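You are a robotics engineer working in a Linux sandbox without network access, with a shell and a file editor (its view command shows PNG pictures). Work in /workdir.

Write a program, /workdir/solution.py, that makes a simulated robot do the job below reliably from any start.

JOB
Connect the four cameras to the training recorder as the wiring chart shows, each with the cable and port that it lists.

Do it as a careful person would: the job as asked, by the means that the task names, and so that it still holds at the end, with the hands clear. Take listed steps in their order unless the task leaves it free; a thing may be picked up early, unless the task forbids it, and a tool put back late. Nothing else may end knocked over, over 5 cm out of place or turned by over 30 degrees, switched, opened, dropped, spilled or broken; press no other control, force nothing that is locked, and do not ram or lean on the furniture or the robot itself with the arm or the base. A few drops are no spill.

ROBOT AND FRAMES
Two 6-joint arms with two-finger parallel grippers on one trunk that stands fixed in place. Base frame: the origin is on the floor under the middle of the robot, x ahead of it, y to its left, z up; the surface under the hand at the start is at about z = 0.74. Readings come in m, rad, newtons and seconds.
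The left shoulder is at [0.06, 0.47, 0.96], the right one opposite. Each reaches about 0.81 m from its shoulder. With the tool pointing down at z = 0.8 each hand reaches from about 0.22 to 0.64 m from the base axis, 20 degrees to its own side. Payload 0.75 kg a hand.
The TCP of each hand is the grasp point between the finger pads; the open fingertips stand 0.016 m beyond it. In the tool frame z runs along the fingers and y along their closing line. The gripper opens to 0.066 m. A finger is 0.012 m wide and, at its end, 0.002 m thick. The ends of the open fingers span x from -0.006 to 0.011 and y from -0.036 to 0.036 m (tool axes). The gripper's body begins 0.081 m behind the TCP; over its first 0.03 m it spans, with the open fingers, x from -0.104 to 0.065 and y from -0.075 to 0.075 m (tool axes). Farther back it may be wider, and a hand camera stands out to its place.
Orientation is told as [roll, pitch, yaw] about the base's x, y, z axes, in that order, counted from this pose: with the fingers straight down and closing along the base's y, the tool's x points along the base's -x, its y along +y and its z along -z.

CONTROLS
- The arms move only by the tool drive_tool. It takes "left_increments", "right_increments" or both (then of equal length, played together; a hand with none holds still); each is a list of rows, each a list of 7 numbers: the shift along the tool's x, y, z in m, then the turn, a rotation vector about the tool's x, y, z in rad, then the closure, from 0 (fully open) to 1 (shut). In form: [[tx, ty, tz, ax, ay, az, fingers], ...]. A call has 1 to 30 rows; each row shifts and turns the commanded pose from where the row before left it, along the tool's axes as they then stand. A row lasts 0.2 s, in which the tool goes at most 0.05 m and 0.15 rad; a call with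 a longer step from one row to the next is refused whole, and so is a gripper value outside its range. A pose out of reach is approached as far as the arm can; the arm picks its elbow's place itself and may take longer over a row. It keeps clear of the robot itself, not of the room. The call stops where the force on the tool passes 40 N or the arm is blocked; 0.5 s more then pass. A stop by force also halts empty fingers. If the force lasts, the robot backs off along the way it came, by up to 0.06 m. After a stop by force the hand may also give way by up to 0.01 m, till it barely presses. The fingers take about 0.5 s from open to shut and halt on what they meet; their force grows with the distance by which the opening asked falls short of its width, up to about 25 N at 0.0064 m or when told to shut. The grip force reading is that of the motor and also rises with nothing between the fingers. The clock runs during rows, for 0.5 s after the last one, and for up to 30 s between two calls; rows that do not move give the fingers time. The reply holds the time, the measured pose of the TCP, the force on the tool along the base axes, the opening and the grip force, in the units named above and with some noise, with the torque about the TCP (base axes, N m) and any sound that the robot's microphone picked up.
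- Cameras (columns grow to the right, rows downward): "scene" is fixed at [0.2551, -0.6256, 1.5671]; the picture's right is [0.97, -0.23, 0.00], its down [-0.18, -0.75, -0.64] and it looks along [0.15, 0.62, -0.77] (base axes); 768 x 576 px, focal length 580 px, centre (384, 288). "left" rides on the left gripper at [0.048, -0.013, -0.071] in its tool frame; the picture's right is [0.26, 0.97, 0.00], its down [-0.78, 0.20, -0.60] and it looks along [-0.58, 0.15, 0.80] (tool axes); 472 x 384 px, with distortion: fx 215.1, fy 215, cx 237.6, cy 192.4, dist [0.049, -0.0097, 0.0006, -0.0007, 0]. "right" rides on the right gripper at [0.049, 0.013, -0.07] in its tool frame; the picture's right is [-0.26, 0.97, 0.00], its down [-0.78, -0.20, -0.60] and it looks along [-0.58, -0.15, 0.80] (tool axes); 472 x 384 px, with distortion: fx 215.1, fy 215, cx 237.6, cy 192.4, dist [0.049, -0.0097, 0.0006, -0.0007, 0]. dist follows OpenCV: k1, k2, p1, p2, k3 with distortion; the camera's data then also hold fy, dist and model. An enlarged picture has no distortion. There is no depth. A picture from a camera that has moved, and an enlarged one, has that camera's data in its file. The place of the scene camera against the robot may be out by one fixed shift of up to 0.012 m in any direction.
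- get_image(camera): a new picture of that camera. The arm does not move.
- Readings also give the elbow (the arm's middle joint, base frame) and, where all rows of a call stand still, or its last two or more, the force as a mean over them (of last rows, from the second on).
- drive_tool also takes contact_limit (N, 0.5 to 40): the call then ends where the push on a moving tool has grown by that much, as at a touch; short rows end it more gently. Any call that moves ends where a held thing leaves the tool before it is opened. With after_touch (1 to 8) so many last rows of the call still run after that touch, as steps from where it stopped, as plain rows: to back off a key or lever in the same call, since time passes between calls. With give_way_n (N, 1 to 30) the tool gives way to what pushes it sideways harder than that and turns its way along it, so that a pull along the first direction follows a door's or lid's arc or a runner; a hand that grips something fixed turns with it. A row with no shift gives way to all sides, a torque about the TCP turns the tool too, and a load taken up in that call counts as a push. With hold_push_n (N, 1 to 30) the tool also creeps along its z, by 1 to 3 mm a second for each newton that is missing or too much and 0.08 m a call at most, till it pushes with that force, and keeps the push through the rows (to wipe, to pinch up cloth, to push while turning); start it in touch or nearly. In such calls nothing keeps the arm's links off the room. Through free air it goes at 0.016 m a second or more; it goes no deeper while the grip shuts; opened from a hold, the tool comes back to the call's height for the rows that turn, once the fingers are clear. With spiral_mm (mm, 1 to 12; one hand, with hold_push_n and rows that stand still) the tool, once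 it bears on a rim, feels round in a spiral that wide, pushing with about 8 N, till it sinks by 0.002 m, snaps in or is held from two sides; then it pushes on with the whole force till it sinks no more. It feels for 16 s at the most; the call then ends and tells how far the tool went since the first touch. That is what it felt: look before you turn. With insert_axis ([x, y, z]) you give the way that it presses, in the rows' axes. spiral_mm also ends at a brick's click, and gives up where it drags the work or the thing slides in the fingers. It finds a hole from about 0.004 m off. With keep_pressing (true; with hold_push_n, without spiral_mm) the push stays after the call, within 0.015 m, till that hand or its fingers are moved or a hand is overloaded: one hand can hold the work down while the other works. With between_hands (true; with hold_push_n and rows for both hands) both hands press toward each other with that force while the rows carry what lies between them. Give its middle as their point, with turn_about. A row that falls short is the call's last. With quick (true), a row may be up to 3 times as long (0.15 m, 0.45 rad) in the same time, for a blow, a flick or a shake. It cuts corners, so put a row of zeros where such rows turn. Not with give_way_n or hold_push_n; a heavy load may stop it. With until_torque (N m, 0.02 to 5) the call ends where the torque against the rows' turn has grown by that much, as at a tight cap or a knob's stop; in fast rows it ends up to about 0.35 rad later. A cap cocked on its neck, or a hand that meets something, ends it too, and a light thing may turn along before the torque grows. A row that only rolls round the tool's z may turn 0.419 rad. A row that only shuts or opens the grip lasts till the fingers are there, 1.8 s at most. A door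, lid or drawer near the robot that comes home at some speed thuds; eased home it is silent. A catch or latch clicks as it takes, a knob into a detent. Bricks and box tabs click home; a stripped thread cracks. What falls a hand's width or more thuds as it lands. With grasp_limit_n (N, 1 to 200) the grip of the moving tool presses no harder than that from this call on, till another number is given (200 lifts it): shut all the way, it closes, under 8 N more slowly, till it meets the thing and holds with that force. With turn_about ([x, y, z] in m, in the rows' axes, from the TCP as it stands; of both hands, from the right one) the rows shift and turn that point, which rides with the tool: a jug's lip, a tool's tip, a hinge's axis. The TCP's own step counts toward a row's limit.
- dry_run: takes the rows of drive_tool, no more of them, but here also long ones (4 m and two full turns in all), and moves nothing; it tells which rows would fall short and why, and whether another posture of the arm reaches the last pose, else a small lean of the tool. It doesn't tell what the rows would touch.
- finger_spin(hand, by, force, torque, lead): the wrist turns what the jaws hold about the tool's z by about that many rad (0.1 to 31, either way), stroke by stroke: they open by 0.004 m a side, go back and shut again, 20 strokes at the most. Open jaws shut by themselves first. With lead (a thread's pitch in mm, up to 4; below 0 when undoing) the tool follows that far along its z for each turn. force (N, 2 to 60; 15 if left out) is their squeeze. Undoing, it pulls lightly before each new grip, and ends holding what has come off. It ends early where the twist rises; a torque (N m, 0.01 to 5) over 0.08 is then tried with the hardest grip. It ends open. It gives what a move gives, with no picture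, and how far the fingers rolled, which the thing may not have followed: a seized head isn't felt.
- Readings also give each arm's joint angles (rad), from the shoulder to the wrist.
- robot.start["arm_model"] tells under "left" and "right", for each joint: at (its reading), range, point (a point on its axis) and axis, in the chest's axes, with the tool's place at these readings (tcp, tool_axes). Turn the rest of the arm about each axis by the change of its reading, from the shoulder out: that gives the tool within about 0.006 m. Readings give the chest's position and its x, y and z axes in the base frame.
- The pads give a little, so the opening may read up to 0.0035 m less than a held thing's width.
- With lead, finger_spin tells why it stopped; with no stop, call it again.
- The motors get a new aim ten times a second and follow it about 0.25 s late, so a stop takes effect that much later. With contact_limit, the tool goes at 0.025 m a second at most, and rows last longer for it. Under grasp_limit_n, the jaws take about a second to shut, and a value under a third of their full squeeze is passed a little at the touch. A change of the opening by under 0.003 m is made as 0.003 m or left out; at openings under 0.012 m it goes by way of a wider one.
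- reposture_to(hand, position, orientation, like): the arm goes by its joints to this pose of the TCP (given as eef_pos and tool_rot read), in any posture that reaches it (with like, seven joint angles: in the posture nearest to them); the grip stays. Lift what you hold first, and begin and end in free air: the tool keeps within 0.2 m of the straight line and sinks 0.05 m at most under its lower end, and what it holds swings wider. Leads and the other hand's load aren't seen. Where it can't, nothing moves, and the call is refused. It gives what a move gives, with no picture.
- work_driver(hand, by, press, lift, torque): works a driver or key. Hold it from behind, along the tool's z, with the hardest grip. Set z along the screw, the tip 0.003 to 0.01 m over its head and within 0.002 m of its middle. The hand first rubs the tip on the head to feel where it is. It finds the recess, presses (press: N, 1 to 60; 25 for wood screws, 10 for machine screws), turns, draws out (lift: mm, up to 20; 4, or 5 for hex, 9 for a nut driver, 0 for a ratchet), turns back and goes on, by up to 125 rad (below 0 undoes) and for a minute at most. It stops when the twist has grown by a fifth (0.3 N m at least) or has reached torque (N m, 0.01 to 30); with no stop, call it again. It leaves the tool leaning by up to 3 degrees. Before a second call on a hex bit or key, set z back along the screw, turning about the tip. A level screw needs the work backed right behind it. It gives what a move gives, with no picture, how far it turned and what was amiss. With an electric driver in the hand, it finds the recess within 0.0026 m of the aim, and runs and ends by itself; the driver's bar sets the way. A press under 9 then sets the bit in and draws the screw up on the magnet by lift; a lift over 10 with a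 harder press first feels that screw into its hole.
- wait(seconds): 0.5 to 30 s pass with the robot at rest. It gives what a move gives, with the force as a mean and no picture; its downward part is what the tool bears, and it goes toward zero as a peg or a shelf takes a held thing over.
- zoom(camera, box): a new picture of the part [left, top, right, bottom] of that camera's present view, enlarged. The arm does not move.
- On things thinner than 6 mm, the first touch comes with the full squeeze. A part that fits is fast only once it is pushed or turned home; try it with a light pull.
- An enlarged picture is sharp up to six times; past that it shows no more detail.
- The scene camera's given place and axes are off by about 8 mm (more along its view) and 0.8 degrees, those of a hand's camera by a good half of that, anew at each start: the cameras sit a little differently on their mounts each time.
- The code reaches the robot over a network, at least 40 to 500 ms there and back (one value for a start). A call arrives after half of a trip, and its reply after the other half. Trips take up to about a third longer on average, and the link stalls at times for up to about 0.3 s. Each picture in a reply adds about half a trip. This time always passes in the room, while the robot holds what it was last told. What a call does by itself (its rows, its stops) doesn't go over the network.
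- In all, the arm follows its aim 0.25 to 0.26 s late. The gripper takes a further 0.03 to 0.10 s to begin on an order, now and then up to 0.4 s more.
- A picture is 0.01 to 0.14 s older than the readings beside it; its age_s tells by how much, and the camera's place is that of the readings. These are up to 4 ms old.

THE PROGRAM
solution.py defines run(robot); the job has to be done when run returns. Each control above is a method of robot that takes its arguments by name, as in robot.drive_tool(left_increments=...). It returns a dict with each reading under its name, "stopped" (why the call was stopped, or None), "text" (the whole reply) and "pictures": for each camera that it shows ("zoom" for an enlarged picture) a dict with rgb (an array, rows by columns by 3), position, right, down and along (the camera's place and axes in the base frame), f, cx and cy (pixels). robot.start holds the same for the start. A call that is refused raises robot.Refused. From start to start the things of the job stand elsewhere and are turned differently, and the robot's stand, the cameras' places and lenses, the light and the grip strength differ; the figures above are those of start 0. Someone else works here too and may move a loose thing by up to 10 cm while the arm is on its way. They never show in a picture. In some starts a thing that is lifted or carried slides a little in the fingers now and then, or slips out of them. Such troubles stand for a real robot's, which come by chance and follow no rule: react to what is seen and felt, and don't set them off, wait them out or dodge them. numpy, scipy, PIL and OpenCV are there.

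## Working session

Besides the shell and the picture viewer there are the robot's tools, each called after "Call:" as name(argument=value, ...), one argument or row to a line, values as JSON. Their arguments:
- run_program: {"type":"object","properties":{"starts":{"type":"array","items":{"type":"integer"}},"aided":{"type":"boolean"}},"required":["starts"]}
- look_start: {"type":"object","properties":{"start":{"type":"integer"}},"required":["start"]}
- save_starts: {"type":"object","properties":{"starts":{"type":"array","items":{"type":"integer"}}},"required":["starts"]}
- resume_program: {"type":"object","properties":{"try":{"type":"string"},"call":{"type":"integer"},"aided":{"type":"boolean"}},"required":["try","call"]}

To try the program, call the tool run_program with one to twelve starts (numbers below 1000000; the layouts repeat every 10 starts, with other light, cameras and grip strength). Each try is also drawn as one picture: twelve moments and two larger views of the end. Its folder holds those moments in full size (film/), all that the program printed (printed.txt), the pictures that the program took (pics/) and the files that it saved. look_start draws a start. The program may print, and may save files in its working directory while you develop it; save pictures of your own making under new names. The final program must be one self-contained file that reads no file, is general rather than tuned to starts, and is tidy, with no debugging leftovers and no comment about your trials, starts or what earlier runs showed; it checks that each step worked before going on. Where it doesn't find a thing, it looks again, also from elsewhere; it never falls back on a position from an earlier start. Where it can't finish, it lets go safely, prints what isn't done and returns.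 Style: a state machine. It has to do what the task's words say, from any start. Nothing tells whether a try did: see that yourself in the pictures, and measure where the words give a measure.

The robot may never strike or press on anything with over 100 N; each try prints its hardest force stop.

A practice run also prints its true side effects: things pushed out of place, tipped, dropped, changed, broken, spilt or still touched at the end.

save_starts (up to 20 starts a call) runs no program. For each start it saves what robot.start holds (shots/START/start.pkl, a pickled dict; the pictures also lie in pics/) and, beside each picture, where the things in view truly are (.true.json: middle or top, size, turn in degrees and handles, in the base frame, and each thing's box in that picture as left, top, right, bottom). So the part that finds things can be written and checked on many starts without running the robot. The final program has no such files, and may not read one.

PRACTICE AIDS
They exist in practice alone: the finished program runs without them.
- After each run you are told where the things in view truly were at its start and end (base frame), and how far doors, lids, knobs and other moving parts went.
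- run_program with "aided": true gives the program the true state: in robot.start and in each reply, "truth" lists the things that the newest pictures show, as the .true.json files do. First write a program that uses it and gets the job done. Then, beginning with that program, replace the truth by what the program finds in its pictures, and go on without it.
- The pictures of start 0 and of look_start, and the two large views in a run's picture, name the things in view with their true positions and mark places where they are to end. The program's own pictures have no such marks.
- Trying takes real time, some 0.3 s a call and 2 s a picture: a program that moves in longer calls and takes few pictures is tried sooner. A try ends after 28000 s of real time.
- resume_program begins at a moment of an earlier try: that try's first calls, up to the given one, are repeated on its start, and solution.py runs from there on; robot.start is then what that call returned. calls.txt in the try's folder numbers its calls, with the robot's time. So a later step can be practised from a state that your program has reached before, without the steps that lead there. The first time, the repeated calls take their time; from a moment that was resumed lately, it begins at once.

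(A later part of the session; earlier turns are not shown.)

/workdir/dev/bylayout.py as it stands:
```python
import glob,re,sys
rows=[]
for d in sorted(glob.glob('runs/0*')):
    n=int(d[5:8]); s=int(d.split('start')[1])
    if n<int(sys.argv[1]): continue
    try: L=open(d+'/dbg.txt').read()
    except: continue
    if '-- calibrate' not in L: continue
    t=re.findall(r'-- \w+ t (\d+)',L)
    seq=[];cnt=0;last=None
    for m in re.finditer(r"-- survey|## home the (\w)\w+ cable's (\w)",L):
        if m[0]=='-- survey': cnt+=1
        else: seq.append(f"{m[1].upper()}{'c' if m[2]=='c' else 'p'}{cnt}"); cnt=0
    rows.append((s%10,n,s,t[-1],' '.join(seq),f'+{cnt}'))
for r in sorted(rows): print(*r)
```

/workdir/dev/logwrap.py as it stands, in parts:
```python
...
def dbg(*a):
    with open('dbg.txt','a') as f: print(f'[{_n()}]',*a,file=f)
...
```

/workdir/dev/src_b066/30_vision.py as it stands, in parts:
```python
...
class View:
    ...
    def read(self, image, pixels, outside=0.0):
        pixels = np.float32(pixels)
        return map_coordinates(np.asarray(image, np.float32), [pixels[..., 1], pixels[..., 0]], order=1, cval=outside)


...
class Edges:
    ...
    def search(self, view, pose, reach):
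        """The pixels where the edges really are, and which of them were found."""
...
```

View /tmp/m.png

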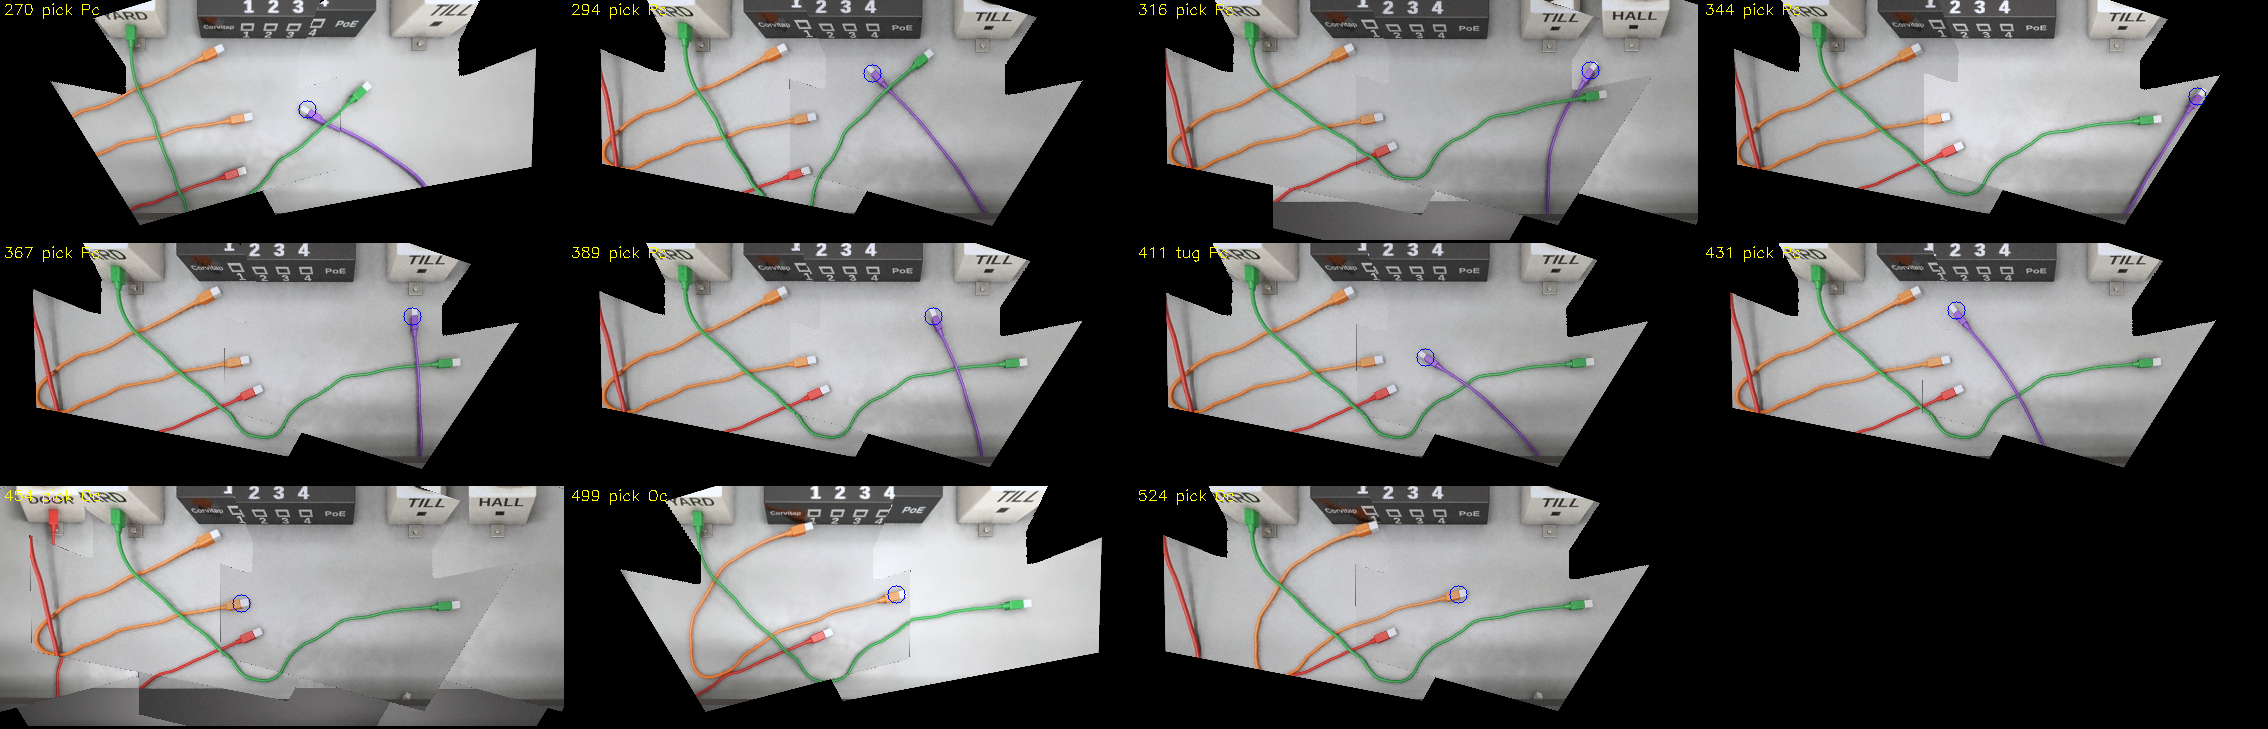

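```bash
cd /workdir; python3 - <<'E'
import glob,re
for d in sorted(glob.glob('runs/06[0-8]_*')):
    try: L=open(d+'/dbg.txt').read().split('\n')
    except: continue
    out=[];cur=''
    for l in L:
        m=re.search(r"## (pick|tug) the (\w)\w+ cable's (?:recorder )?(\w)",l)
        if m: cur=m.group(2).upper()+m.group(3)
        m=re.match(r'\[(\d+)\] held .*ypr \[\s*(\S+)\s+(\S+)\s+(\S+)\s*\] w (\S+)',l)
        if m and abs(float(m.group(4)))>60 and abs(float(m.group(4)))<120: out.append(f'{m.group(1)}{cur}')
    if out: print(d[5:],' '.join(out))
E
python3 dev/bylayout.py 061 | cut -c1-250
```

```text
060_start201 276Gp
060_start203 604Oc
060_start204 212Oc
065_start241 447Gp 487Gp 603Gp 651Gp 651Gp 677Gp 721Gp
065_start243 467Gp
066_start308 278Gp 301Gp
067_start314 338Oc
067_start323 600Op 600Op 624Op 624Op 648Op
068_start353 288Pc 288Pc 310Pc 338Pc 361Pc 383Pc 405Pc 448Pc
0 66 300 705 Pc1 Oc2 Rc1 Gc2 Op1 Gp1 Rp2 Pp1 +1
1 61 221 829 Pc5 Rc1 Oc2 Gc3 Op3 Gp2 +1
1 61 231 855 Pc7 Rc1 Oc2 Gc1 Op1 Gp2 Rp1 +1
1 65 241 1504 Pc5 Rc1 Oc2 Gc2 Op1 Gp16 Rp1 Pp4 +1
1 65 251 1035 Pc5 Rc1 Oc2 Gc3 Gp1 Op1 Rp1 Pp4 +1
1 66 301 1148 Pc5 Rc1 Oc2 Gc3 Op2 Gp1 Rp1 Pp3 +1
1 66 311 1247 Pc5 Rc1 Oc2 Gc2 Op1 Gp2 Rp1 Pp5 +1
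1 67 321 1494 Pc5 Rc1 Oc2 Gc2 Op1 Gp3 Rp1 Pp1 +1
1 67 331 1230 Pc5 Rc1 Oc2 Gc1 Op9 Gp2 Rp1 Pp2 +1
1 68 341 1302 Pc5 Rc1 Oc3 Gc2 Pp3 Op2 Rp1 Gp2 +1
1 68 351 1017 Pc5 Rc1 Oc2 Gc1 Pp2 Op2 Rp2 Gp3 +1
1 68 361 995 Pc5 Rc1 Oc2 Gc1 Pp1 Op1 Rp1 Gp2 +1
1 68 371 2913 Pc5 Rc1 Oc2 Gc2 Op4 Rp2 Gp1 +27
2 66 302 880 Rc1 Gc3 Pc1 Oc3 Op1 Gp1 Pp1 Rp1 +1
2 67 312 802 Rc1 Gc2 Pc1 Oc2 Gp1 Op2 Pp1 Rp1 +1
3 61 223 822 Rc6 Gc1 Pc1 Oc2 Op1 Rp2 Pp1 Gp2 +1
3 61 233 805 Rc6 Gc1 Pc1 Oc2 Op1 +3
3 65 243 1171 Rc6 Gc1 Pc1 Oc2 Op1 Rp1 Gp6 Pp3 +1
3 65 253 961 Rc6 Gc1 Pc1 Oc2 Op1 Pp2 Rp2 Gp2 +1
3 66 303 3026 Rc6 Gc2 Pc1 Oc2 Op5 Gp2 Rp2 Pp39 +1
3 67 313 2177 Rc6 Gc1 Pc1 Oc2 Op1 Gp2 Rp1 Pp22 +1
3 67 323 1466 Rc9 Gc2 Pc1 Oc3 Gp3 Op7 Pp2 Rp2 +1
3 67 333 3012 Rc6 Gc1 Pc1 Oc2 Op6 Rp2 Gp2 +45
3 67 343 877 Rc6 Gc1 Pc1 Oc2 Op3 Rp1 Pp1 Gp2 +1
3 68 333 2042 Rc6 Gc1 Pc1 Oc2 Gp5 Op3 Rp1 Pp17 Rp5 +1
3 68 353 2070 Rc6 Gc2 Oc11 Op13 Gp2 Rp1 +8
3 68 363 1217 Rc6 Gc1 Pc1 Oc2 Op2 Rp1 Gp2 Pp10 +1
3 68 373 1185 Rc6 Gc1 Pc1 Oc3 Op2 Rp1 Gp2 Pp1 +1
3 68 383 912 Rc6 Gc1 Pc1 Oc2 Gp2 Op2 Pp1 Rp1 +1
4 61 214 845 Rc4 Gc3 Pc1 Oc3 Op1 Gp2 Rp1 Pp2 +1
4 61 224 810 Rc4 Gc2 Pc1 Oc2 Gp1 Rp1 Pp2 +2
4 65 234 904 Rc4 Gc3 Pc1 Oc4 Op1 Gp2 Rp1 Pp2 +1
4 65 244 1104 Rc4 Gc4 Pc1 Oc3 Op1 Gp3 Rp1 Pp3 +1
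4 65 254 1170 Rc4 Gc4 Pc1 Oc3 Gp1 Op1 Rp1 Pp2 +1
4 65 264 1557 Rc4 Gc20 Pc1 Oc2 Op2 Rp1 Pp6 Gp2 +1
4 66 304 932 Rc4 Gc3 Pc1 Oc2 Gp1 Op3 Rp1 Pp2 +1
4 67 314 1146 Rc4 Gc3 Pc1 Oc4 Op1 Gp5 Rp1 Pp2 +1
5 66 305 15  +0
5 67 305 950 Pc1 Oc2 Gc2 Gp5 Op1 Rp1 Pp2 +1
5 67 315 843 Rc1 Pc1 Oc2 Gc2 Gp1 Op1 Pp2 Rp2 +1
5 68 305 909 Rc1 Pc1 Oc2 Gc2 Op1 Gp2 Rp1 Pp2 +1
6 66 306 862 Pc1 Oc2 Rc1 Gc2 Gp1 Op2 Rp1 Pp2 +1
7 66 307 993 Pc1 Rc1 Oc2 Gc2 Gp1 Rp1 Pp1 Op2 +1
7 68 317 803 Pc1 Rc1 Oc2 Gc2 Gp1 Op3 Rp1 Pp1 +1
8 66 308 960 Pc1 Rc1 Gc1 Oc2 Gp3 Op2 Rp2 Pp2 +1
9 61 229 858 Rc4 Pc1 Oc2 Gc2 Op2 Gp2 Pp2 +1
9 61 239 852 Rc4 Pc1 Oc2 Gc2 Op1 Gp2 Pp2 +2
9 65 249 1248 Rc4 Pc3 Oc2 Gc3 Gp1 Op3 Pp2 Rp2 +1
9 65 259 1174 Rc4 Pc3 Oc2 Gc2 Op1 Gp3 Pp2 Rp5 +1
9 65 269 908 Rc4 Pc2 Oc2 Gc2 Gp2 Op2 Pp2 Rp1 +1
9 65 279 903 Rc4 Pc3 Oc2 Gc2 Gp1 Op1 Pp2 Rp1 +1
9 66 309 927 Rc4 Pc2 Oc3 Gc2 Gp2 Op2 Pp2 Rp1 +1
9 66 319 1015 Rc4 Pc2 Oc2 Gc2 Op1 Gp2 Pp2 Rp1 +1
9 67 329 996 Rc4 Pc2 Oc2 Gc2 Op1 Gp4 Pp2 Rp2 +1
9 67 339 1275 Rc4 Pc3 Oc2 Gc2 Gp2 Op3 Pp2 Rp2 +1
9 68 349 1084 Rc4 Pc2 Oc2 Gc2 Gp2 Op2 Pp2 Rp1 +1
```

```bash
cd /workdir; cat src/40_models.py
```

```text
# ---------------------------------------------------------------- the fingers as seen

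TIP_FRONT, TIP_BACK, TIP_Z = -2 * MM, 8 * MM, 16 * MM


def finger_corners(side, width, length):
    """A finger's wedge (tool frame): inner front, inner back, outer back and outer
    front corner at its end, then the same that far up."""
    end = np.array([[TIP_FRONT, 0, TIP_Z], [TIP_BACK, 0, TIP_Z],
                    [TIP_BACK, 1.8 * MM, TIP_Z], [TIP_FRONT, 1.8 * MM, TIP_Z]])
    flare = np.array([[-0.331, 0.091, -1], [0.209, 0.091, -1], [0.209, 0.431, -1], [-0.331, 0.431, -1]])
    return (np.vstack([end, end + flare * length]) + Y * width / 2) * [1, side, 1]


def finger_model(width):
    def model(view, tool):
        lines = []
        for side in (1, -1):
            c = finger_corners(side, width, 22 * MM)
            lines += [(c[0], c[4], -X - side * Y), (c[0], c[1], Z - side * Y), (c[2], c[6], X + side * Y)]
        points, normals, _ = straight_edges(view, tool, lines, np.zeros_like(view.fingers))
        return [Edges(points, normals, 80 * np.log(view.grey + 10), 10)]
    return model


# ---------------------------------------------------------------- plugs

# A plug's frame lies where its boot meets its clear nose: x to the nose, z to the latch.
BOOT_LENGTH, BOOT_WIDTH, BOOT_HEIGHT = 23.3 * MM, 13.85 * MM, 11 * MM
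NOSE_LENGTH, CONE_LENGTH = 13.5 * MM, 10 * MM
CONE_END, BOOT_MIDDLE, NOSE_TIP = -X * (BOOT_LENGTH + CONE_LENGTH), -X * BOOT_LENGTH / 2, X * NOSE_LENGTH
LYING_Z = TABLE_Z + BOOT_HEIGHT / 2
VIVID = 0.27


def plug_solids():
    """Corner points of the boot, the cone behind it, the nose and a stub of cable."""
    signs = np.array([[a, b, c] for a in (1, -1) for b in (1, -1) for c in (1, -1)])
    arc = np.linspace(0, np.pi / 2, 5)
    octant = np.array([[np.cos(e) * np.cos(a), np.cos(e) * np.sin(a), np.sin(e)] for e in arc for a in arc])
    corner = np.array([BOOT_LENGTH, BOOT_WIDTH, BOOT_HEIGHT]) / 2 + (octant - 1) * 2 * MM
    boot = (corner[None] * signs[:, None]).reshape(-1, 3) - X * BOOT_LENGTH / 2
    nose = np.vstack([np.c_[np.full(4, x), signs[:4, 1:] * (np.array([5.87, 4.03]) - cut) * MM]
                      for x, cut in ((0, 0), (NOSE_LENGTH - 0.9 * MM, 0), (NOSE_LENGTH, 0.9))])
    circle = np.linspace(0, 2 * np.pi, 24, endpoint=False)

    def round_part(*rings):
        return np.vstack([np.c_[np.full(24, x), r * np.cos(circle), r * np.sin(circle)] for x, r in rings])

    end = -BOOT_LENGTH - CONE_LENGTH
    return (boot, round_part((-BOOT_LENGTH, 4.78 * MM), (end, 3.4 * MM)), nose,
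            round_part((end, 2.7 * MM), (end - 6 * MM, 2.7 * MM)))


BOOT, CONE, NOSE, STUB = plug_solids()
FEELER, BENDS = lattice(np.arange(-24, 0, 2), [-1.5, 0, 1.5], [0]) * MM, np.arange(-40, 41, 4) * DEG
FEELERS = np.array([FEELER @ turn(Z * bend).T for bend in BENDS])


def pitched(angle):
    """A plug's turn about the middle of its boot, nose down."""
    return Pose(BOOT_MIDDLE, turn(Y * angle)) @ Pose(-BOOT_MIDDLE)


def rolled(angle):
    """A plug's turn about its own length."""
    return Pose(R=turn(X * angle))


def rise_for(roll):
    """How much higher a plug lies for being rolled."""
    return -rolled(roll)(BOOT)[:, 2].min() - BOOT_HEIGHT / 2


def roll_of(plug):
    """How far a plug is rolled from lying flat."""
    return half_wrap(np.arctan2(plug.R[2, 1], plug.R[2, 2]))


def silhouette(view, pose, solid, spacing=3.5):
    """Points around a convex solid's outline, with their outward picture normals."""
    pixels = view.project(pose(solid))
    first = cv2.convexHull(np.float32(pixels), clockwise=False, returnPoints=False)[:, 0]
    second = np.roll(first, -1)
    sides = pixels[second] - pixels[first]
    lengths = np.linalg.norm(sides, axis=1) + 1e-9
    starts = np.r_[0, np.cumsum(lengths)]
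    marks = np.arange(0, starts[-1], max(spacing, starts[-1] / 200))
    k = np.searchsorted(starts, marks, 'right') - 1
    share = ((marks - starts[k]) / lengths[k])[:, None]
    return solid[first[k]] * (1 - share) + solid[second[k]] * share, unit(sides[k])[:, ::-1] * [1, -1]


def plug_model(cable, hidden, with_nose=True):
    def model(view, pose):
        tint = -np.real(view.chroma * np.exp(-1j * cable.hue))
        boot, cone, nose, stub = (view.mask(pose(solid)) for solid in (BOOT, CONE, NOSE, STUB))
        from_behind = pose.inverse(view.camera.t)[0] < 0
        parts = [(BOOT, cone if from_behind else cone | nose, tint, 4), (CONE, boot | stub, tint, 4)]
        if with_nose:
            parts.append((NOSE, boot | view.fingers, view.grey, 2.5))
        groups, light = [], np.clip(view.grey[boot].sum() / (60 * boot.sum() + 1), 0.3, 1)
        for solid, others, image, least in parts:
            points, normals = silhouette(view, pose, solid)
            pixels = view.project(pose(points))
            seen = view.inside(pixels) & (view.read(grow(others | hidden, 2), pixels, 1) < 0.5)
            groups.append(Edges(points[seen], normals[seen], image, least * light, either_way=solid is NOSE))
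        return groups
    return model


def plug_evidence(view, cable):
    """1 where the cable's colour shows, -1 where it does not, less where something may hide it."""
    evidence = np.where(cable.pixels(view), 1.0, np.where(view.coloured, -0.3, -1.0))
    return np.float32(np.where(view.fingers, 0, evidence))


def match_plug(view, evidence, pose, shift):
    """Slide the plug's outline over the evidence by up to shift (m): the best score
    (1 is perfect) and the pose there."""
    scale = view.scale(pose.t)
    shrink = min(1.0, 1500 / scale)
    solids = [view.project(pose(solid)) * shrink for solid in (BOOT, CONE, STUB, NOSE)]
    rim, slide = max(2, int(3 * MM * scale * shrink)), int(shift * scale * shrink) + 1
    corner = np.floor(np.vstack(solids).min(0)) - rim
    size = np.int32(np.vstack(solids).max(0) - corner) + rim + 2
    if size.max() > 400:
        return -1.0, pose
    masks = []
    for pixels in solids:
        masks.append(np.zeros(size[::-1], np.uint8))
        cv2.fillConvexPoly(masks[-1], cv2.convexHull(np.int32((pixels - corner) * 16)), 1, shift=4)
    boot, cone, stub, nose = (mask > 0 for mask in masks)
    body = boot | cone | stub
    if pose.inverse(view.camera.t)[0] > 0:
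        body &= ~nose
    around = (grow(boot | cone, rim) | nose) & ~body & ~grow(stub, 1)
    template = np.float32(body / max(body.sum(), 1) - around / max(around.sum(), 1)) / 2
    warp = np.c_[np.eye(2) * shrink, slide - corner]
    window = cv2.warpAffine(evidence, warp, tuple(map(int, size + 2 * slide)))
    _, score, _, best = cv2.minMaxLoc(cv2.matchTemplate(window, template, cv2.TM_CCORR))
    return score, pose.shifted(view.camera.R[:, :2] @ (np.array(best) - slide) / (shrink * scale))


def best_heading(view, evidence, middle, headings, shift):
    """The score and pose of the lying plug that best matches around a boot's middle."""
    score, pose = max((match_plug(view, evidence, level(middle, heading) @ Pose(X * BOOT_LENGTH / 2), shift)
                       for heading in headings), key=lambda match: match[0])
    return score, Pose(view.hit(view.project(pose.t), middle, Z), pose.R)


def trace_cable(view, evidence, plug, length):
    """Poses on the cable behind a lying plug, a centimetre apart and facing the way to the plug.
    The trace passes under other cables, and keeps off the way it has come."""
    poses, sure = [plug @ Pose(CONE_END)], 1
    while len(poses) <= min(length, sure + 4):
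        points = poses[-1](FEELERS)
        found = view.read(evidence, view.project(points), -1)
        if len(poses) > 6:
            found = np.where(cKDTree([pose.t for pose in poses[:-4]]).query(points)[0] < 5 * MM, np.minimum(found, 0), found)
        scores = found.mean(1) - 0.2 * np.abs(BENDS)
        if scores.max() < -0.6:
            break
        poses.append(poses[-1] @ level([0, 0, 0], BENDS[scores.argmax()]) @ Pose(-X * 0.01))
        sure = len(poses) if scores.max() > 0.1 else sure
    return poses[:sure]


def find_cable(view, cable, spot, reach):
    """The pose of a stretch of cable within reach to either side of a spot, or None."""
    evidence, stretch = plug_evidence(view, cable), (FEELER + X * 0.013) * [1, 1.5, 1]
    ways = [(spot @ level(Y * aside, bend), 10 * abs(aside) + 0.2 * abs(bend))
            for aside in np.arange(-reach, reach, 0.7 * MM) for bend in np.arange(-24, 25, 6) * DEG]
    score, way = max(((view.read(evidence, view.project(way(stretch)), -1).mean() - doubt, way)
                      for way, doubt in ways), key=lambda match: match[0])
    return way if score > 0.3 else None


def find_plugs(view, cable):
    """The lying plugs of a cable, as (score, pose)."""
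    evidence = plug_evidence(view, cable)
    coloured = cv2.morphologyEx(np.uint8(evidence > 0), cv2.MORPH_CLOSE, np.ones((3, 3)))
    thickness = cv2.distanceTransform(coloured, cv2.DIST_L2, 5)
    peaks = np.argwhere((thickness > 2.5) & (thickness >= cv2.dilate(thickness, np.ones((7, 7)))))
    tried, plugs = [], []
    for row, column in sorted(peaks, key=lambda peak: -thickness[tuple(peak)]):
        middle = view.hit([column, row], Z * LYING_Z, Z)
        if not 4.2 * MM < thickness[row, column] / view.scale(middle) < 13 * MM or len(tried) > 9:
            continue
        saturation = np.median(view.saturation[max(row - 3, 0):row + 4, max(column - 3, 0):column + 4])
        if saturation > VIVID and all(np.linalg.norm(middle - other) > 13 * MM for other in tried):
            tried.append(middle)
            _, rough = best_heading(view, evidence, middle, np.arange(0, 360, 20) * DEG, 7 * MM)
            for heading in (rough.heading, rough.heading + np.pi):
                score, pose = best_heading(view, evidence, rough(BOOT_MIDDLE), heading + np.arange(-12, 13, 4) * DEG, 5 * MM)
                plugs.append((score - 0.04 * (5 - len(trace_cable(view, evidence, pose, 4))), pose))
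    plugs.sort(key=lambda plug: -plug[0])
    return [(score, pose) for k, (score, pose) in enumerate(plugs) if score > 0.5
            and all(np.linalg.norm(pose(BOOT_MIDDLE) - other(BOOT_MIDDLE)) > 12 * MM for _, other in plugs[:k])]


def fit_plug(view, cable, rough, shift, span, earlier=None):
    """Measure a loose plug within shift (m) and span (degrees) of a rough pose. It may be rolled, or rest on cables;
    an earlier measurement of it is one more guess."""
    def fitted(pose):
        return fit_edges(view, model, pose, [0.01] * 3 + [0.2, 0.08, 0.2], (10, 7, 5, 3, 2, 2))

    evidence, model, best = plug_evidence(view, cable), plug_model(cable, view.fingers), Fit(rough)
    for rise, pitch in ((0, 0), (7, 0), (7, 0.25), (7, -0.25), (16, 0), (16, 0.3), (28, 0), (-7, 0)):
        middle = view.hit(view.project(rough(BOOT_MIDDLE)), rough.t + Z * rise * MM, Z)
        score, pose = best_heading(view, evidence, middle, rough.heading + np.arange(-span, span + 1, 4) * DEG, shift)
        for roll in (0, 35, -35, 80) if score > 0.45 else ():
            fit = fitted(pose @ pitched(pitch) @ rolled(roll * DEG))
            best = fit if fit.count > 1.07 * best.count else best
        if best.share > 0.7:
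            break
    if earlier and np.linalg.norm(earlier.t - rough.t) < 0.06:
        score, pose = match_plug(view, evidence, earlier, max(shift, 0.01))
        best = max([best] + [fitted(pose)] * (score > 0.45), key=lambda fit: fit.count)
    return best


# ---------------------------------------------------------------- sockets

# A socket's frame lies in the middle of its mouth: x into it, z up.
HOLE, RIM, FRAME = np.array([12.9, 9.05]) * MM, 0.84 * MM, np.array([19.7, 18.15]) * MM
SOCKET_Z = TABLE_Z + 32 * MM


def rectangle(size, way=1):
    """The sides of a rectangle around a socket, as lines that face outward (way 1) or inward."""
    w, h = size / 2
    corners = np.array([[0, w, h], [0, -w, h], [0, -w, -h], [0, w, -h]])
    return [(corners[i], corners[(i + 1) % 4], way * out) for i, out in enumerate((Z, -Y, -Z, Y))]


def socket_model(framed, hidden):
    def model(view, pose):
        points, normals, scale = straight_edges(view, pose, rectangle(HOLE + RIM), hidden)
        groups = [Edges(points, normals, view.grey, 2, twin=scale * RIM / 2)]
        if framed:
            points, normals, _ = straight_edges(view, pose, rectangle(FRAME, -1), hidden)
            groups.append(Edges(points, normals, view.grey, 4))
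        return groups
    return model


def face_picture(view, pose, ys, zs, image=None, outside=0.0):
    """The face around a socket seen squarely; rows run down through zs, columns through ys."""
    y, z = np.meshgrid(ys, zs)
    pixels = view.project(pose(np.stack([0 * y, y, z], -1)))
    return view.read(view.grey if image is None else image, pixels, outside)


def masked_match(image, seen, template):
    """Normalised correlation over the seen pixels alone, and the share of the template that they cover."""
    def total(a, b):
        return cv2.matchTemplate(np.float32(a), np.float32(b), cv2.TM_CCORR).astype(float)

    image, ones = (image - image[seen].mean()) * seen if seen.any() else image * 0, np.ones_like(template)
    count = np.maximum(total(seen, ones), 1)
    a, b = total(image, ones), total(seen, template)
    spread = (total(image ** 2, ones) - a ** 2 / count + 4 * count) * (total(seen, template ** 2) - b ** 2 / count)
    match = (total(image, template) - a * b / count) / np.sqrt(np.maximum(spread, 1e-3))
    return match, count / template.size


def match_sockets(view, pose, framed, hidden, reach, pitch=0.3 * MM):
    """Slide a socket's pattern over the face by up to reach (sideways, up and down):
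    the places where it matches as (score, pose), the best first."""
    half = int(12 * MM / pitch)
    ys, zs = (np.arange(half + int(r / pitch), -half - int(r / pitch) - 1, -1) * pitch for r in reach)
    y, z = np.abs(np.meshgrid(*[np.arange(-half, half + 1) * pitch] * 2))

    def within(size):
        return (y < size[0] / 2) & (z < size[1] / 2)

    template = (within(FRAME) | (not framed)) - 0.5 * within(HOLE + 2 * RIM) - 0.5 * within(HOLE)
    match, cover = masked_match(face_picture(view, pose, ys, zs),
                                face_picture(view, pose, ys, zs, hidden, 1) < 0.01, template)
    score = np.float32(match * np.minimum(cover / 0.4, 1))
    peaks = np.argwhere((score > 0.55) & (score >= cv2.dilate(score, np.ones((half, half)))))
    places = [(score[r, c], pose @ Pose([0, ys[c + half], zs[r + half]])) for r, c in peaks]
    return sorted(places, key=lambda place: -place[0])


# ---------------------------------------------------------------- writing

def lettering(ink, rows, columns):
    """The letters whose middles lie within those rows and columns of an ink picture, cut out and
    brought to a standard size; None if there are none or some may be hidden (not a number)."""
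    unknown, zone = np.isnan(ink), np.s_[rows[0]:rows[1], columns[0]:columns[1]]
    if unknown[zone].mean() > 0.5:
        return None
    ground, peak = np.nanpercentile(ink[zone], [40, 98])
    if peak - ground < 25:
        return None
    ink = np.clip(np.nan_to_num((ink - ground) / (peak - ground)), 0, 1)
    _, labels, boxes, middles = cv2.connectedComponentsWithStats(np.uint8(ink > 0.5))
    height = rows[1] - rows[0]
    chosen = [k for k in range(1, len(boxes)) if boxes[k, 3] > 0.4 * height
              and rows[0] < middles[k, 1] < rows[1] and columns[0] < middles[k, 0] < columns[1]]
    if not chosen:
        return None
    letters = np.isin(labels, chosen)
    x, y, w, h = cv2.boundingRect(np.uint8(letters))
    surroundings = np.pad(unknown, ((1, 1), (h // 3, h // 3)))[y:y + h + 2, x:x + w + 2 * (h // 3)]
    if h > 1.5 * height or surroundings.any() or min(x, y, ink.shape[1] - x - w, ink.shape[0] - y - h) == 0:
        return None
    cut = cv2.resize((ink * grow(letters, 1))[y:y + h, x:x + w], (64, 24), interpolation=cv2.INTER_AREA)
    cut = cv2.GaussianBlur(cut, (0, 0), 1.2).ravel()
    return unit(cut - cut.mean())


def socket_mark(view, pose, framed):
    """The number under a recorder's port, or the name over a camera's."""
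    ys, zs = np.arange(120, -120, -1) * 0.4 * MM, (np.arange(40, -40, -1) * 0.4 + (-20 if framed else 25)) * MM
    face = face_picture(view, pose, ys, zs, np.where(view.fingers, np.nan, view.grey), np.nan)
    if framed:
        return lettering(face[14:], (6, 46), (95, 145))
    return lettering(255 - face, (15, 65), (15, 225))


def chart_rows(view):
    """The chart's rows as (camera's name, cable's hue, port's number), found by their coloured
    bars, and the angles by which those seem to slant."""
    wall, marks = Pose(view.camera.t + X * 0.4), np.arange(420, -420, -1) * MM
    channels = [face_picture(view, wall, marks, marks, np.where(view.fingers, np.nan, view.rgb[..., k]), np.nan)
                for k in range(3)]
    rgb = np.dstack(channels)
    colour = np.nan_to_num(np.ptp(rgb / np.nanmedian(rgb / rgb.mean(2, keepdims=True), (0, 1)), axis=2))
    strong = cv2.medianBlur(np.uint8(colour > 0.25 * np.nanmedian(rgb.max(2))), 3)
    bars, rows, slants = [], [], []
    for outline in cv2.findContours(cv2.morphologyEx(strong, cv2.MORPH_CLOSE, np.ones((1, 21))),
                                    cv2.RETR_LIST, cv2.CHAIN_APPROX_SIMPLE)[0]:
        middle, (length, height), angle = cv2.minAreaRect(outline)
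        if length < height:
            length, height, angle = height, length, angle - 90
        if max(80, 3.5 * height) < length < 10 * height and cv2.contourArea(outline) > 0.65 * length * height:
            bars.append((length, height, middle, angle))
    for length, height, middle, angle in bars:
        if sum(abs(other[0] - length) < 0.05 * length for other in bars) < 2:
            continue
        slants.append(half_wrap(angle * DEG))
        axes = turn(Z * slants[-1])[:2, :2] * [length / 160, height / 28]
        strip = cv2.warpAffine(rgb, np.c_[axes, middle - axes @ [220, 32]], (440, 64),
                               flags=cv2.INTER_LINEAR | cv2.WARP_INVERSE_MAP, borderValue=(np.nan,) * 3)
        paper = np.nanpercentile(strip[:, 305:330], 75, axis=(0, 1))
        ink = 255 - 255 * strip.max(2) / paper.max()
        name, number = lettering(ink[:, :138], (16, 48), (25, 135)), lettering(ink[:, 302:], (14, 50), (10, 90))
        if name is not None and number is not None:
            rows.append((name, np.angle(np.nanmean(chroma(strip[20:44, 145:295] / paper))), number))
    return rows, slants
```

```bash
cd /workdir; python3 dev/brief.py 068_start363 | cut -c1-160 | head -40; python3 dev/story.py 068_start363 40 560 4 600; cat dev/story.py
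```

```text
== 068_start363
 order ['red','green','purple','orange'] [['orange','red'],['purple','green']]
66 Rc L (25,0,0) r [.272 .035] -96 g l >(395.148.2-67.6)
88 Oc L (25,0,0) r [.402 .095] -64 g l >(337.36.8-77.7)
116 Pc R (25,0,9) r [.242 -.069] 96 g l >(401.4-9.667.6)
145 Rc L (21,0,0) d21 [.391 .051] -64 g l e HOME
182 Gc L (25,-30,-9) d25 [.367 -.022] 72 g l e HOME
222 Pc R (21,0,0) d21 [.421 -.102] 8 g l e HOME
263 Oc L (25,0,0) r [.336 .07 ] -80 g l >(35.-8.-75.)
288 Oc R (21,0,0) d21 [.348 -.08 ] -76 g l e HOME
327 rake Rp L [.206 .068] -92
338 rake Rp L [.207 .062] -92
349 Op R (25,30,9) d25 [.454 .049] -28 g l e HOME
391 Rp L (25,0,-9) d25 [.277 .068] -64 g l e HOME
430 Gp R (25,-15,-17) r [.225 -.242] -88 g l >(41.8.45.)
455 Gp L (25,0,0) d25 [.443 .065] -4 g l e not home [1.5 -5. . ] e not home [.8 -4.6 1.9] e HOME
526 Pp L (8,0,9) d25 [.252 .012] 76 g l RG >(265.942.2166.8) g
554 Pp L (25,0,0) d25 [.355 .019] -64 g l RG >(327.819.7-62.7) l give up >(31.-16.-6.) !stop
591 Pp L (25,0,-17) d25 [.397 -.04 ] -32
616 tug Pp R 1 (25,0,0) [.195 -.26 ] 153.5 w.0035 >(27.-24.12.)
653 Pp L (25,0,0) d25 [.387 -.022] -28
678 tug Pp L 3 (8,0,0) [.405 -.035] -15.
703 tug Pp L 5 (8,0,0) [.405 -.04 ] 24.6
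727 tug Pp R 7 (8,0,0) [.405 -.035] 68.4 w.0034 >(29.2.9.)
748 Pp L (25,0,0) d25 [.363 -.1 ] -48
755 Pp L (25,0,0) d25 [.364 -.105] -48 g l e HOME INSPECT
"""story.py RUN lo hi [cols] [S]: a top view stitched from each survey."""
exec(open('/workdir/dev/lib.py').read())
import re
def topview(view,S):
    xs=np.arange(0.53,0.13,-1/S); ys=np.arange(0.47,-0.47,-1/S)
    P=np.stack([np.repeat(xs[:,None],len(ys),1),np.repeat(ys[None],len(xs),0),np.full((len(xs),len(ys)),0.745)],-1).reshape(-1,3)
    px=view.project(P).reshape(len(xs),len(ys),2).astype(np.float32)
    im=cv2.remap(np.uint8(np.clip(view.rgb,0,255)),px[...,0],px[...,1],cv2.INTER_AREA)
    f=cv2.remap(np.uint8(~view.fingers),px[...,0],px[...,1],cv2.INTER_NEAREST)
    return im,f>0
R=Replay(sys.argv[1]); lo,hi=int(sys.argv[2]),int(sys.argv[3]); cols=int(sys.argv[4]) if len(sys.argv)>4 else 3; S=int(sys.argv[5]) if len(sys.argv)>5 else 520
groups=[]
for n,t in R.lines:
    if t.startswith('-- survey'): groups.append([n,[],''])
    elif t.startswith('survey') and groups: groups[-1][1].append(n)
    elif re.match('## (pick|tug)',t) and groups and not groups[-1][2]:
        m=re.search(r"(pick|tug) the (\w)\w+ cable's (\w)",t); p=re.findall(r'\[([^\]]*)\]',t)[0].split()
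        groups[-1][2]=(f'{m[1]} {m[2].upper()}{"c" if m[3]=="c" else "p"}',float(p[0]),float(p[1]))
out=[]
for n,idx,what in groups:
    if not lo<=n<=hi or not idx: continue
    acc=None
    for i in idx[::-1]:
        im,f=topview(R.view(i),S); acc=im*0 if acc is None else acc; acc[f]=im[f]
    acc=np.ascontiguousarray(acc)
    if what: cv2.circle(acc,(int((0.47-what[2])*S),int((0.53-what[1])*S)),9,(0,0,255),1)
    cv2.putText(acc,f'{n} {what[0] if what else ""}',(3,14),0,.5,(255,255,0),1); out.append(np.pad(acc,((0,3),(0,3),(0,0))))
while len(out)%cols: out.append(out[0]*0)
cv2.imwrite('/tmp/m.png',np.vstack([np.hstack(out[k:k+cols]) for k in range(0,len(out),cols)])[...,::-1])
```

View /tmp/m.png

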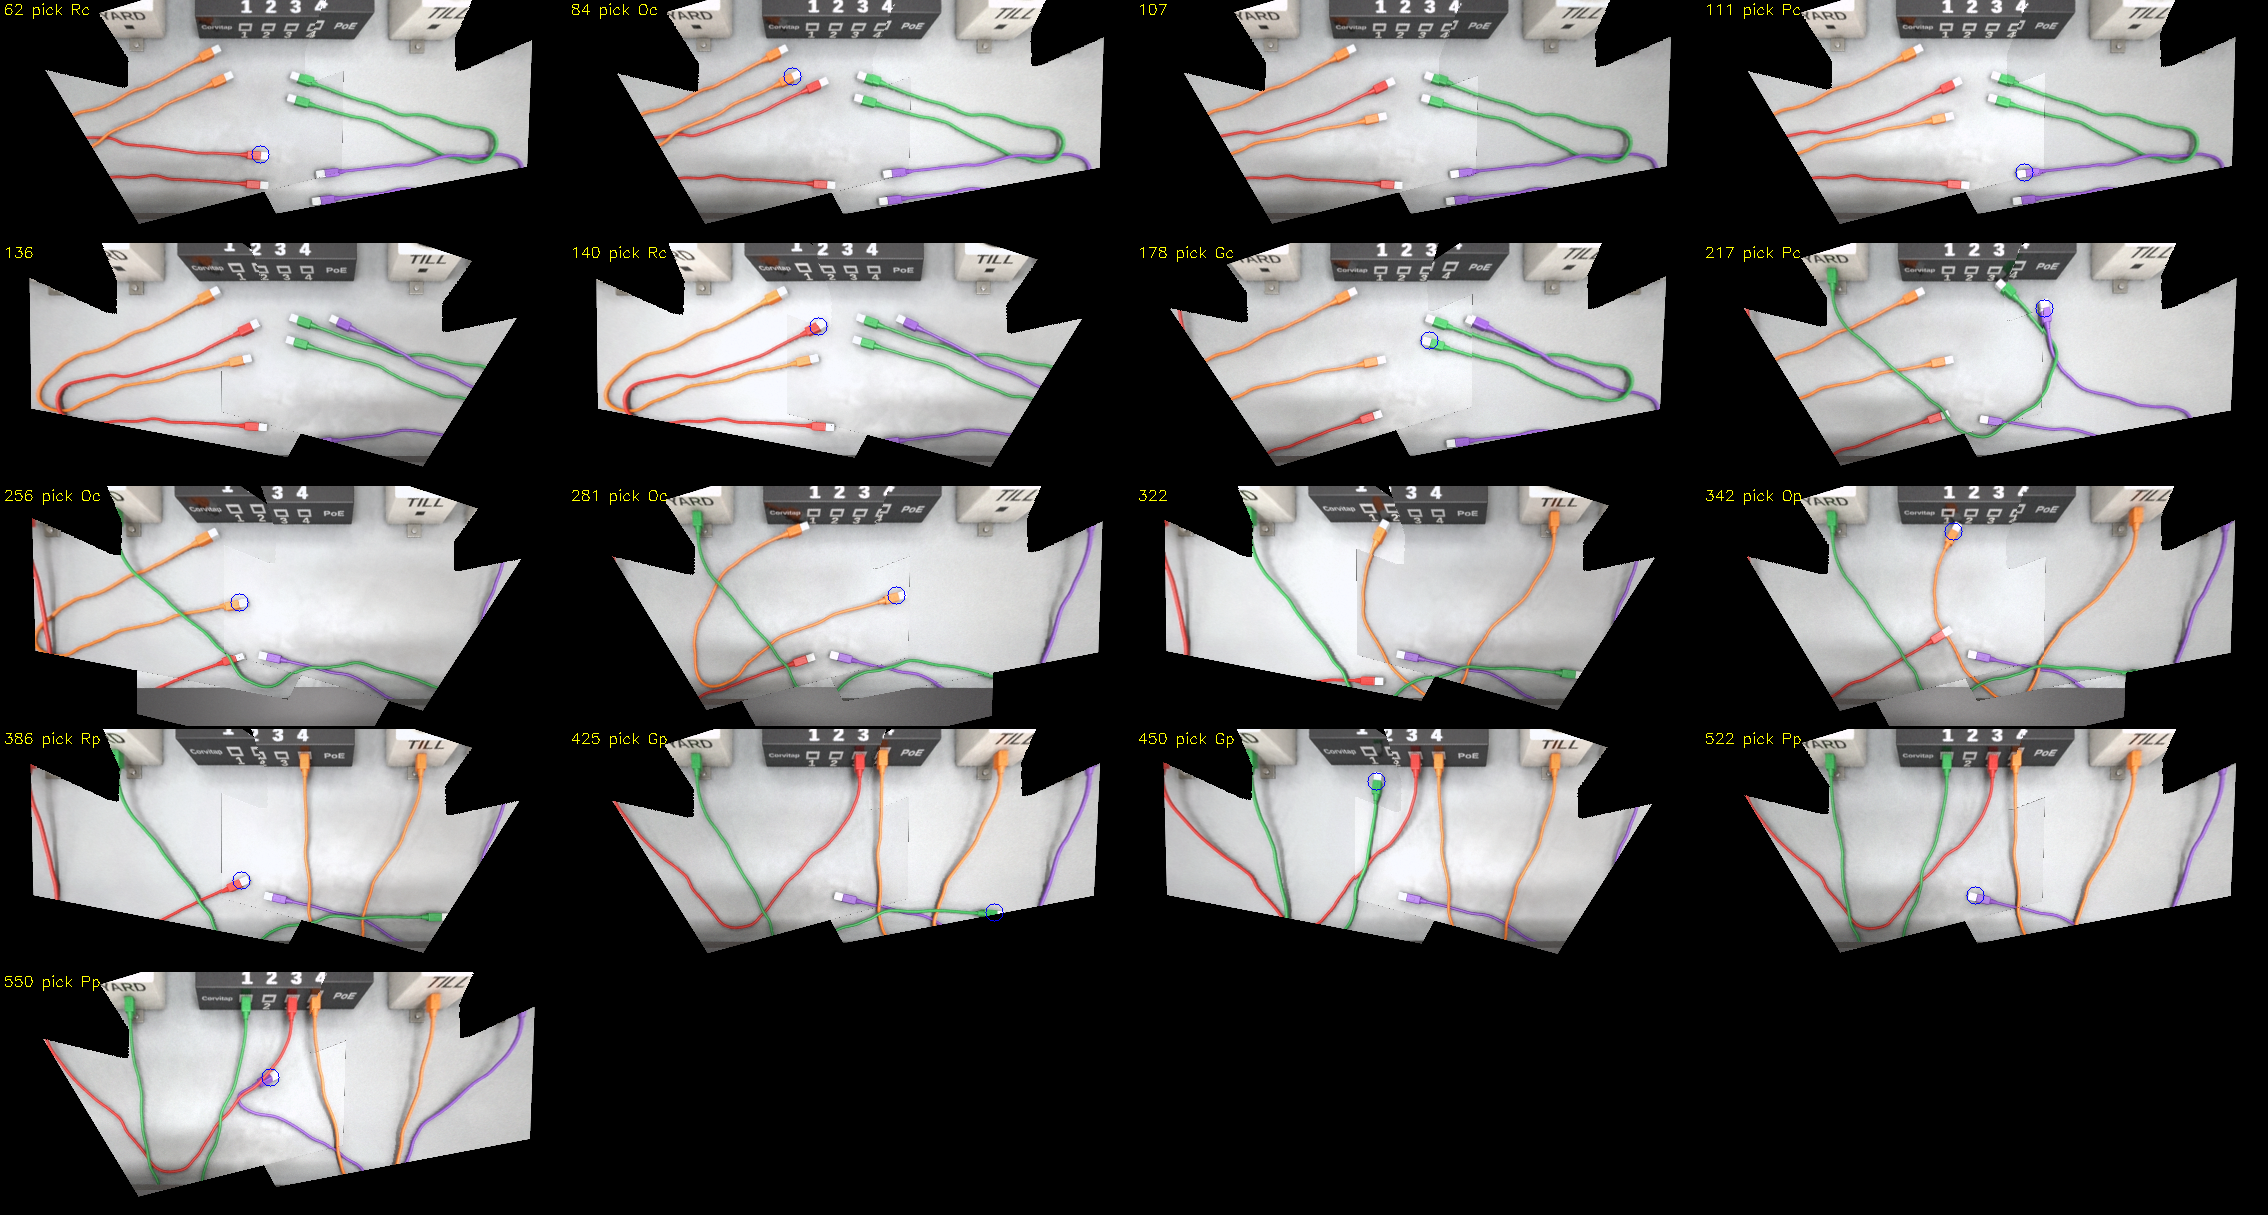

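```bash
cd /workdir; python3 dev/story.py 068_start333 130 520 4 600; grep -h "hook\|goal" runs/068_start333/dbg.txt | grep -v "^\[[0-9]*\] --" | cut -c1-200
```

```text
[66] hook ['orange', 'red'] [0.399 0.097] [0.271 0.036] gap now wish best [  4.7 -28.6   4.7   3. ]
[66] goal red [395.3  49.9 745.5] ypr [-67.2   0.    0. ]
[90] hook ['orange', 'red'] [0.399 0.097] [0.392 0.052] gap now wish best [ 4.7 -5.1  9.5  9.5]
[90] goal orange [338.   63.5 745.5] ypr [-77.1   0.    0. ]
[114] hook ['orange', 'red'] [0.338 0.065] [0.391 0.052] gap now wish best [4.6 9.4 9.2 9.4]
[118] hook ['purple', 'green'] [ 0.241 -0.068] [ 0.362 -0.02 ] gap now wish best [  5.2 -24.7   5.2   5.2]
[118] goal purple [369.  -75.5 745.5] ypr [67.6  0.   0. ]
[144] hook ['purple', 'green'] [ 0.397 -0.089] [ 0.365 -0.02 ] gap now wish best [ 5.  11.8  5.  11.8]
```

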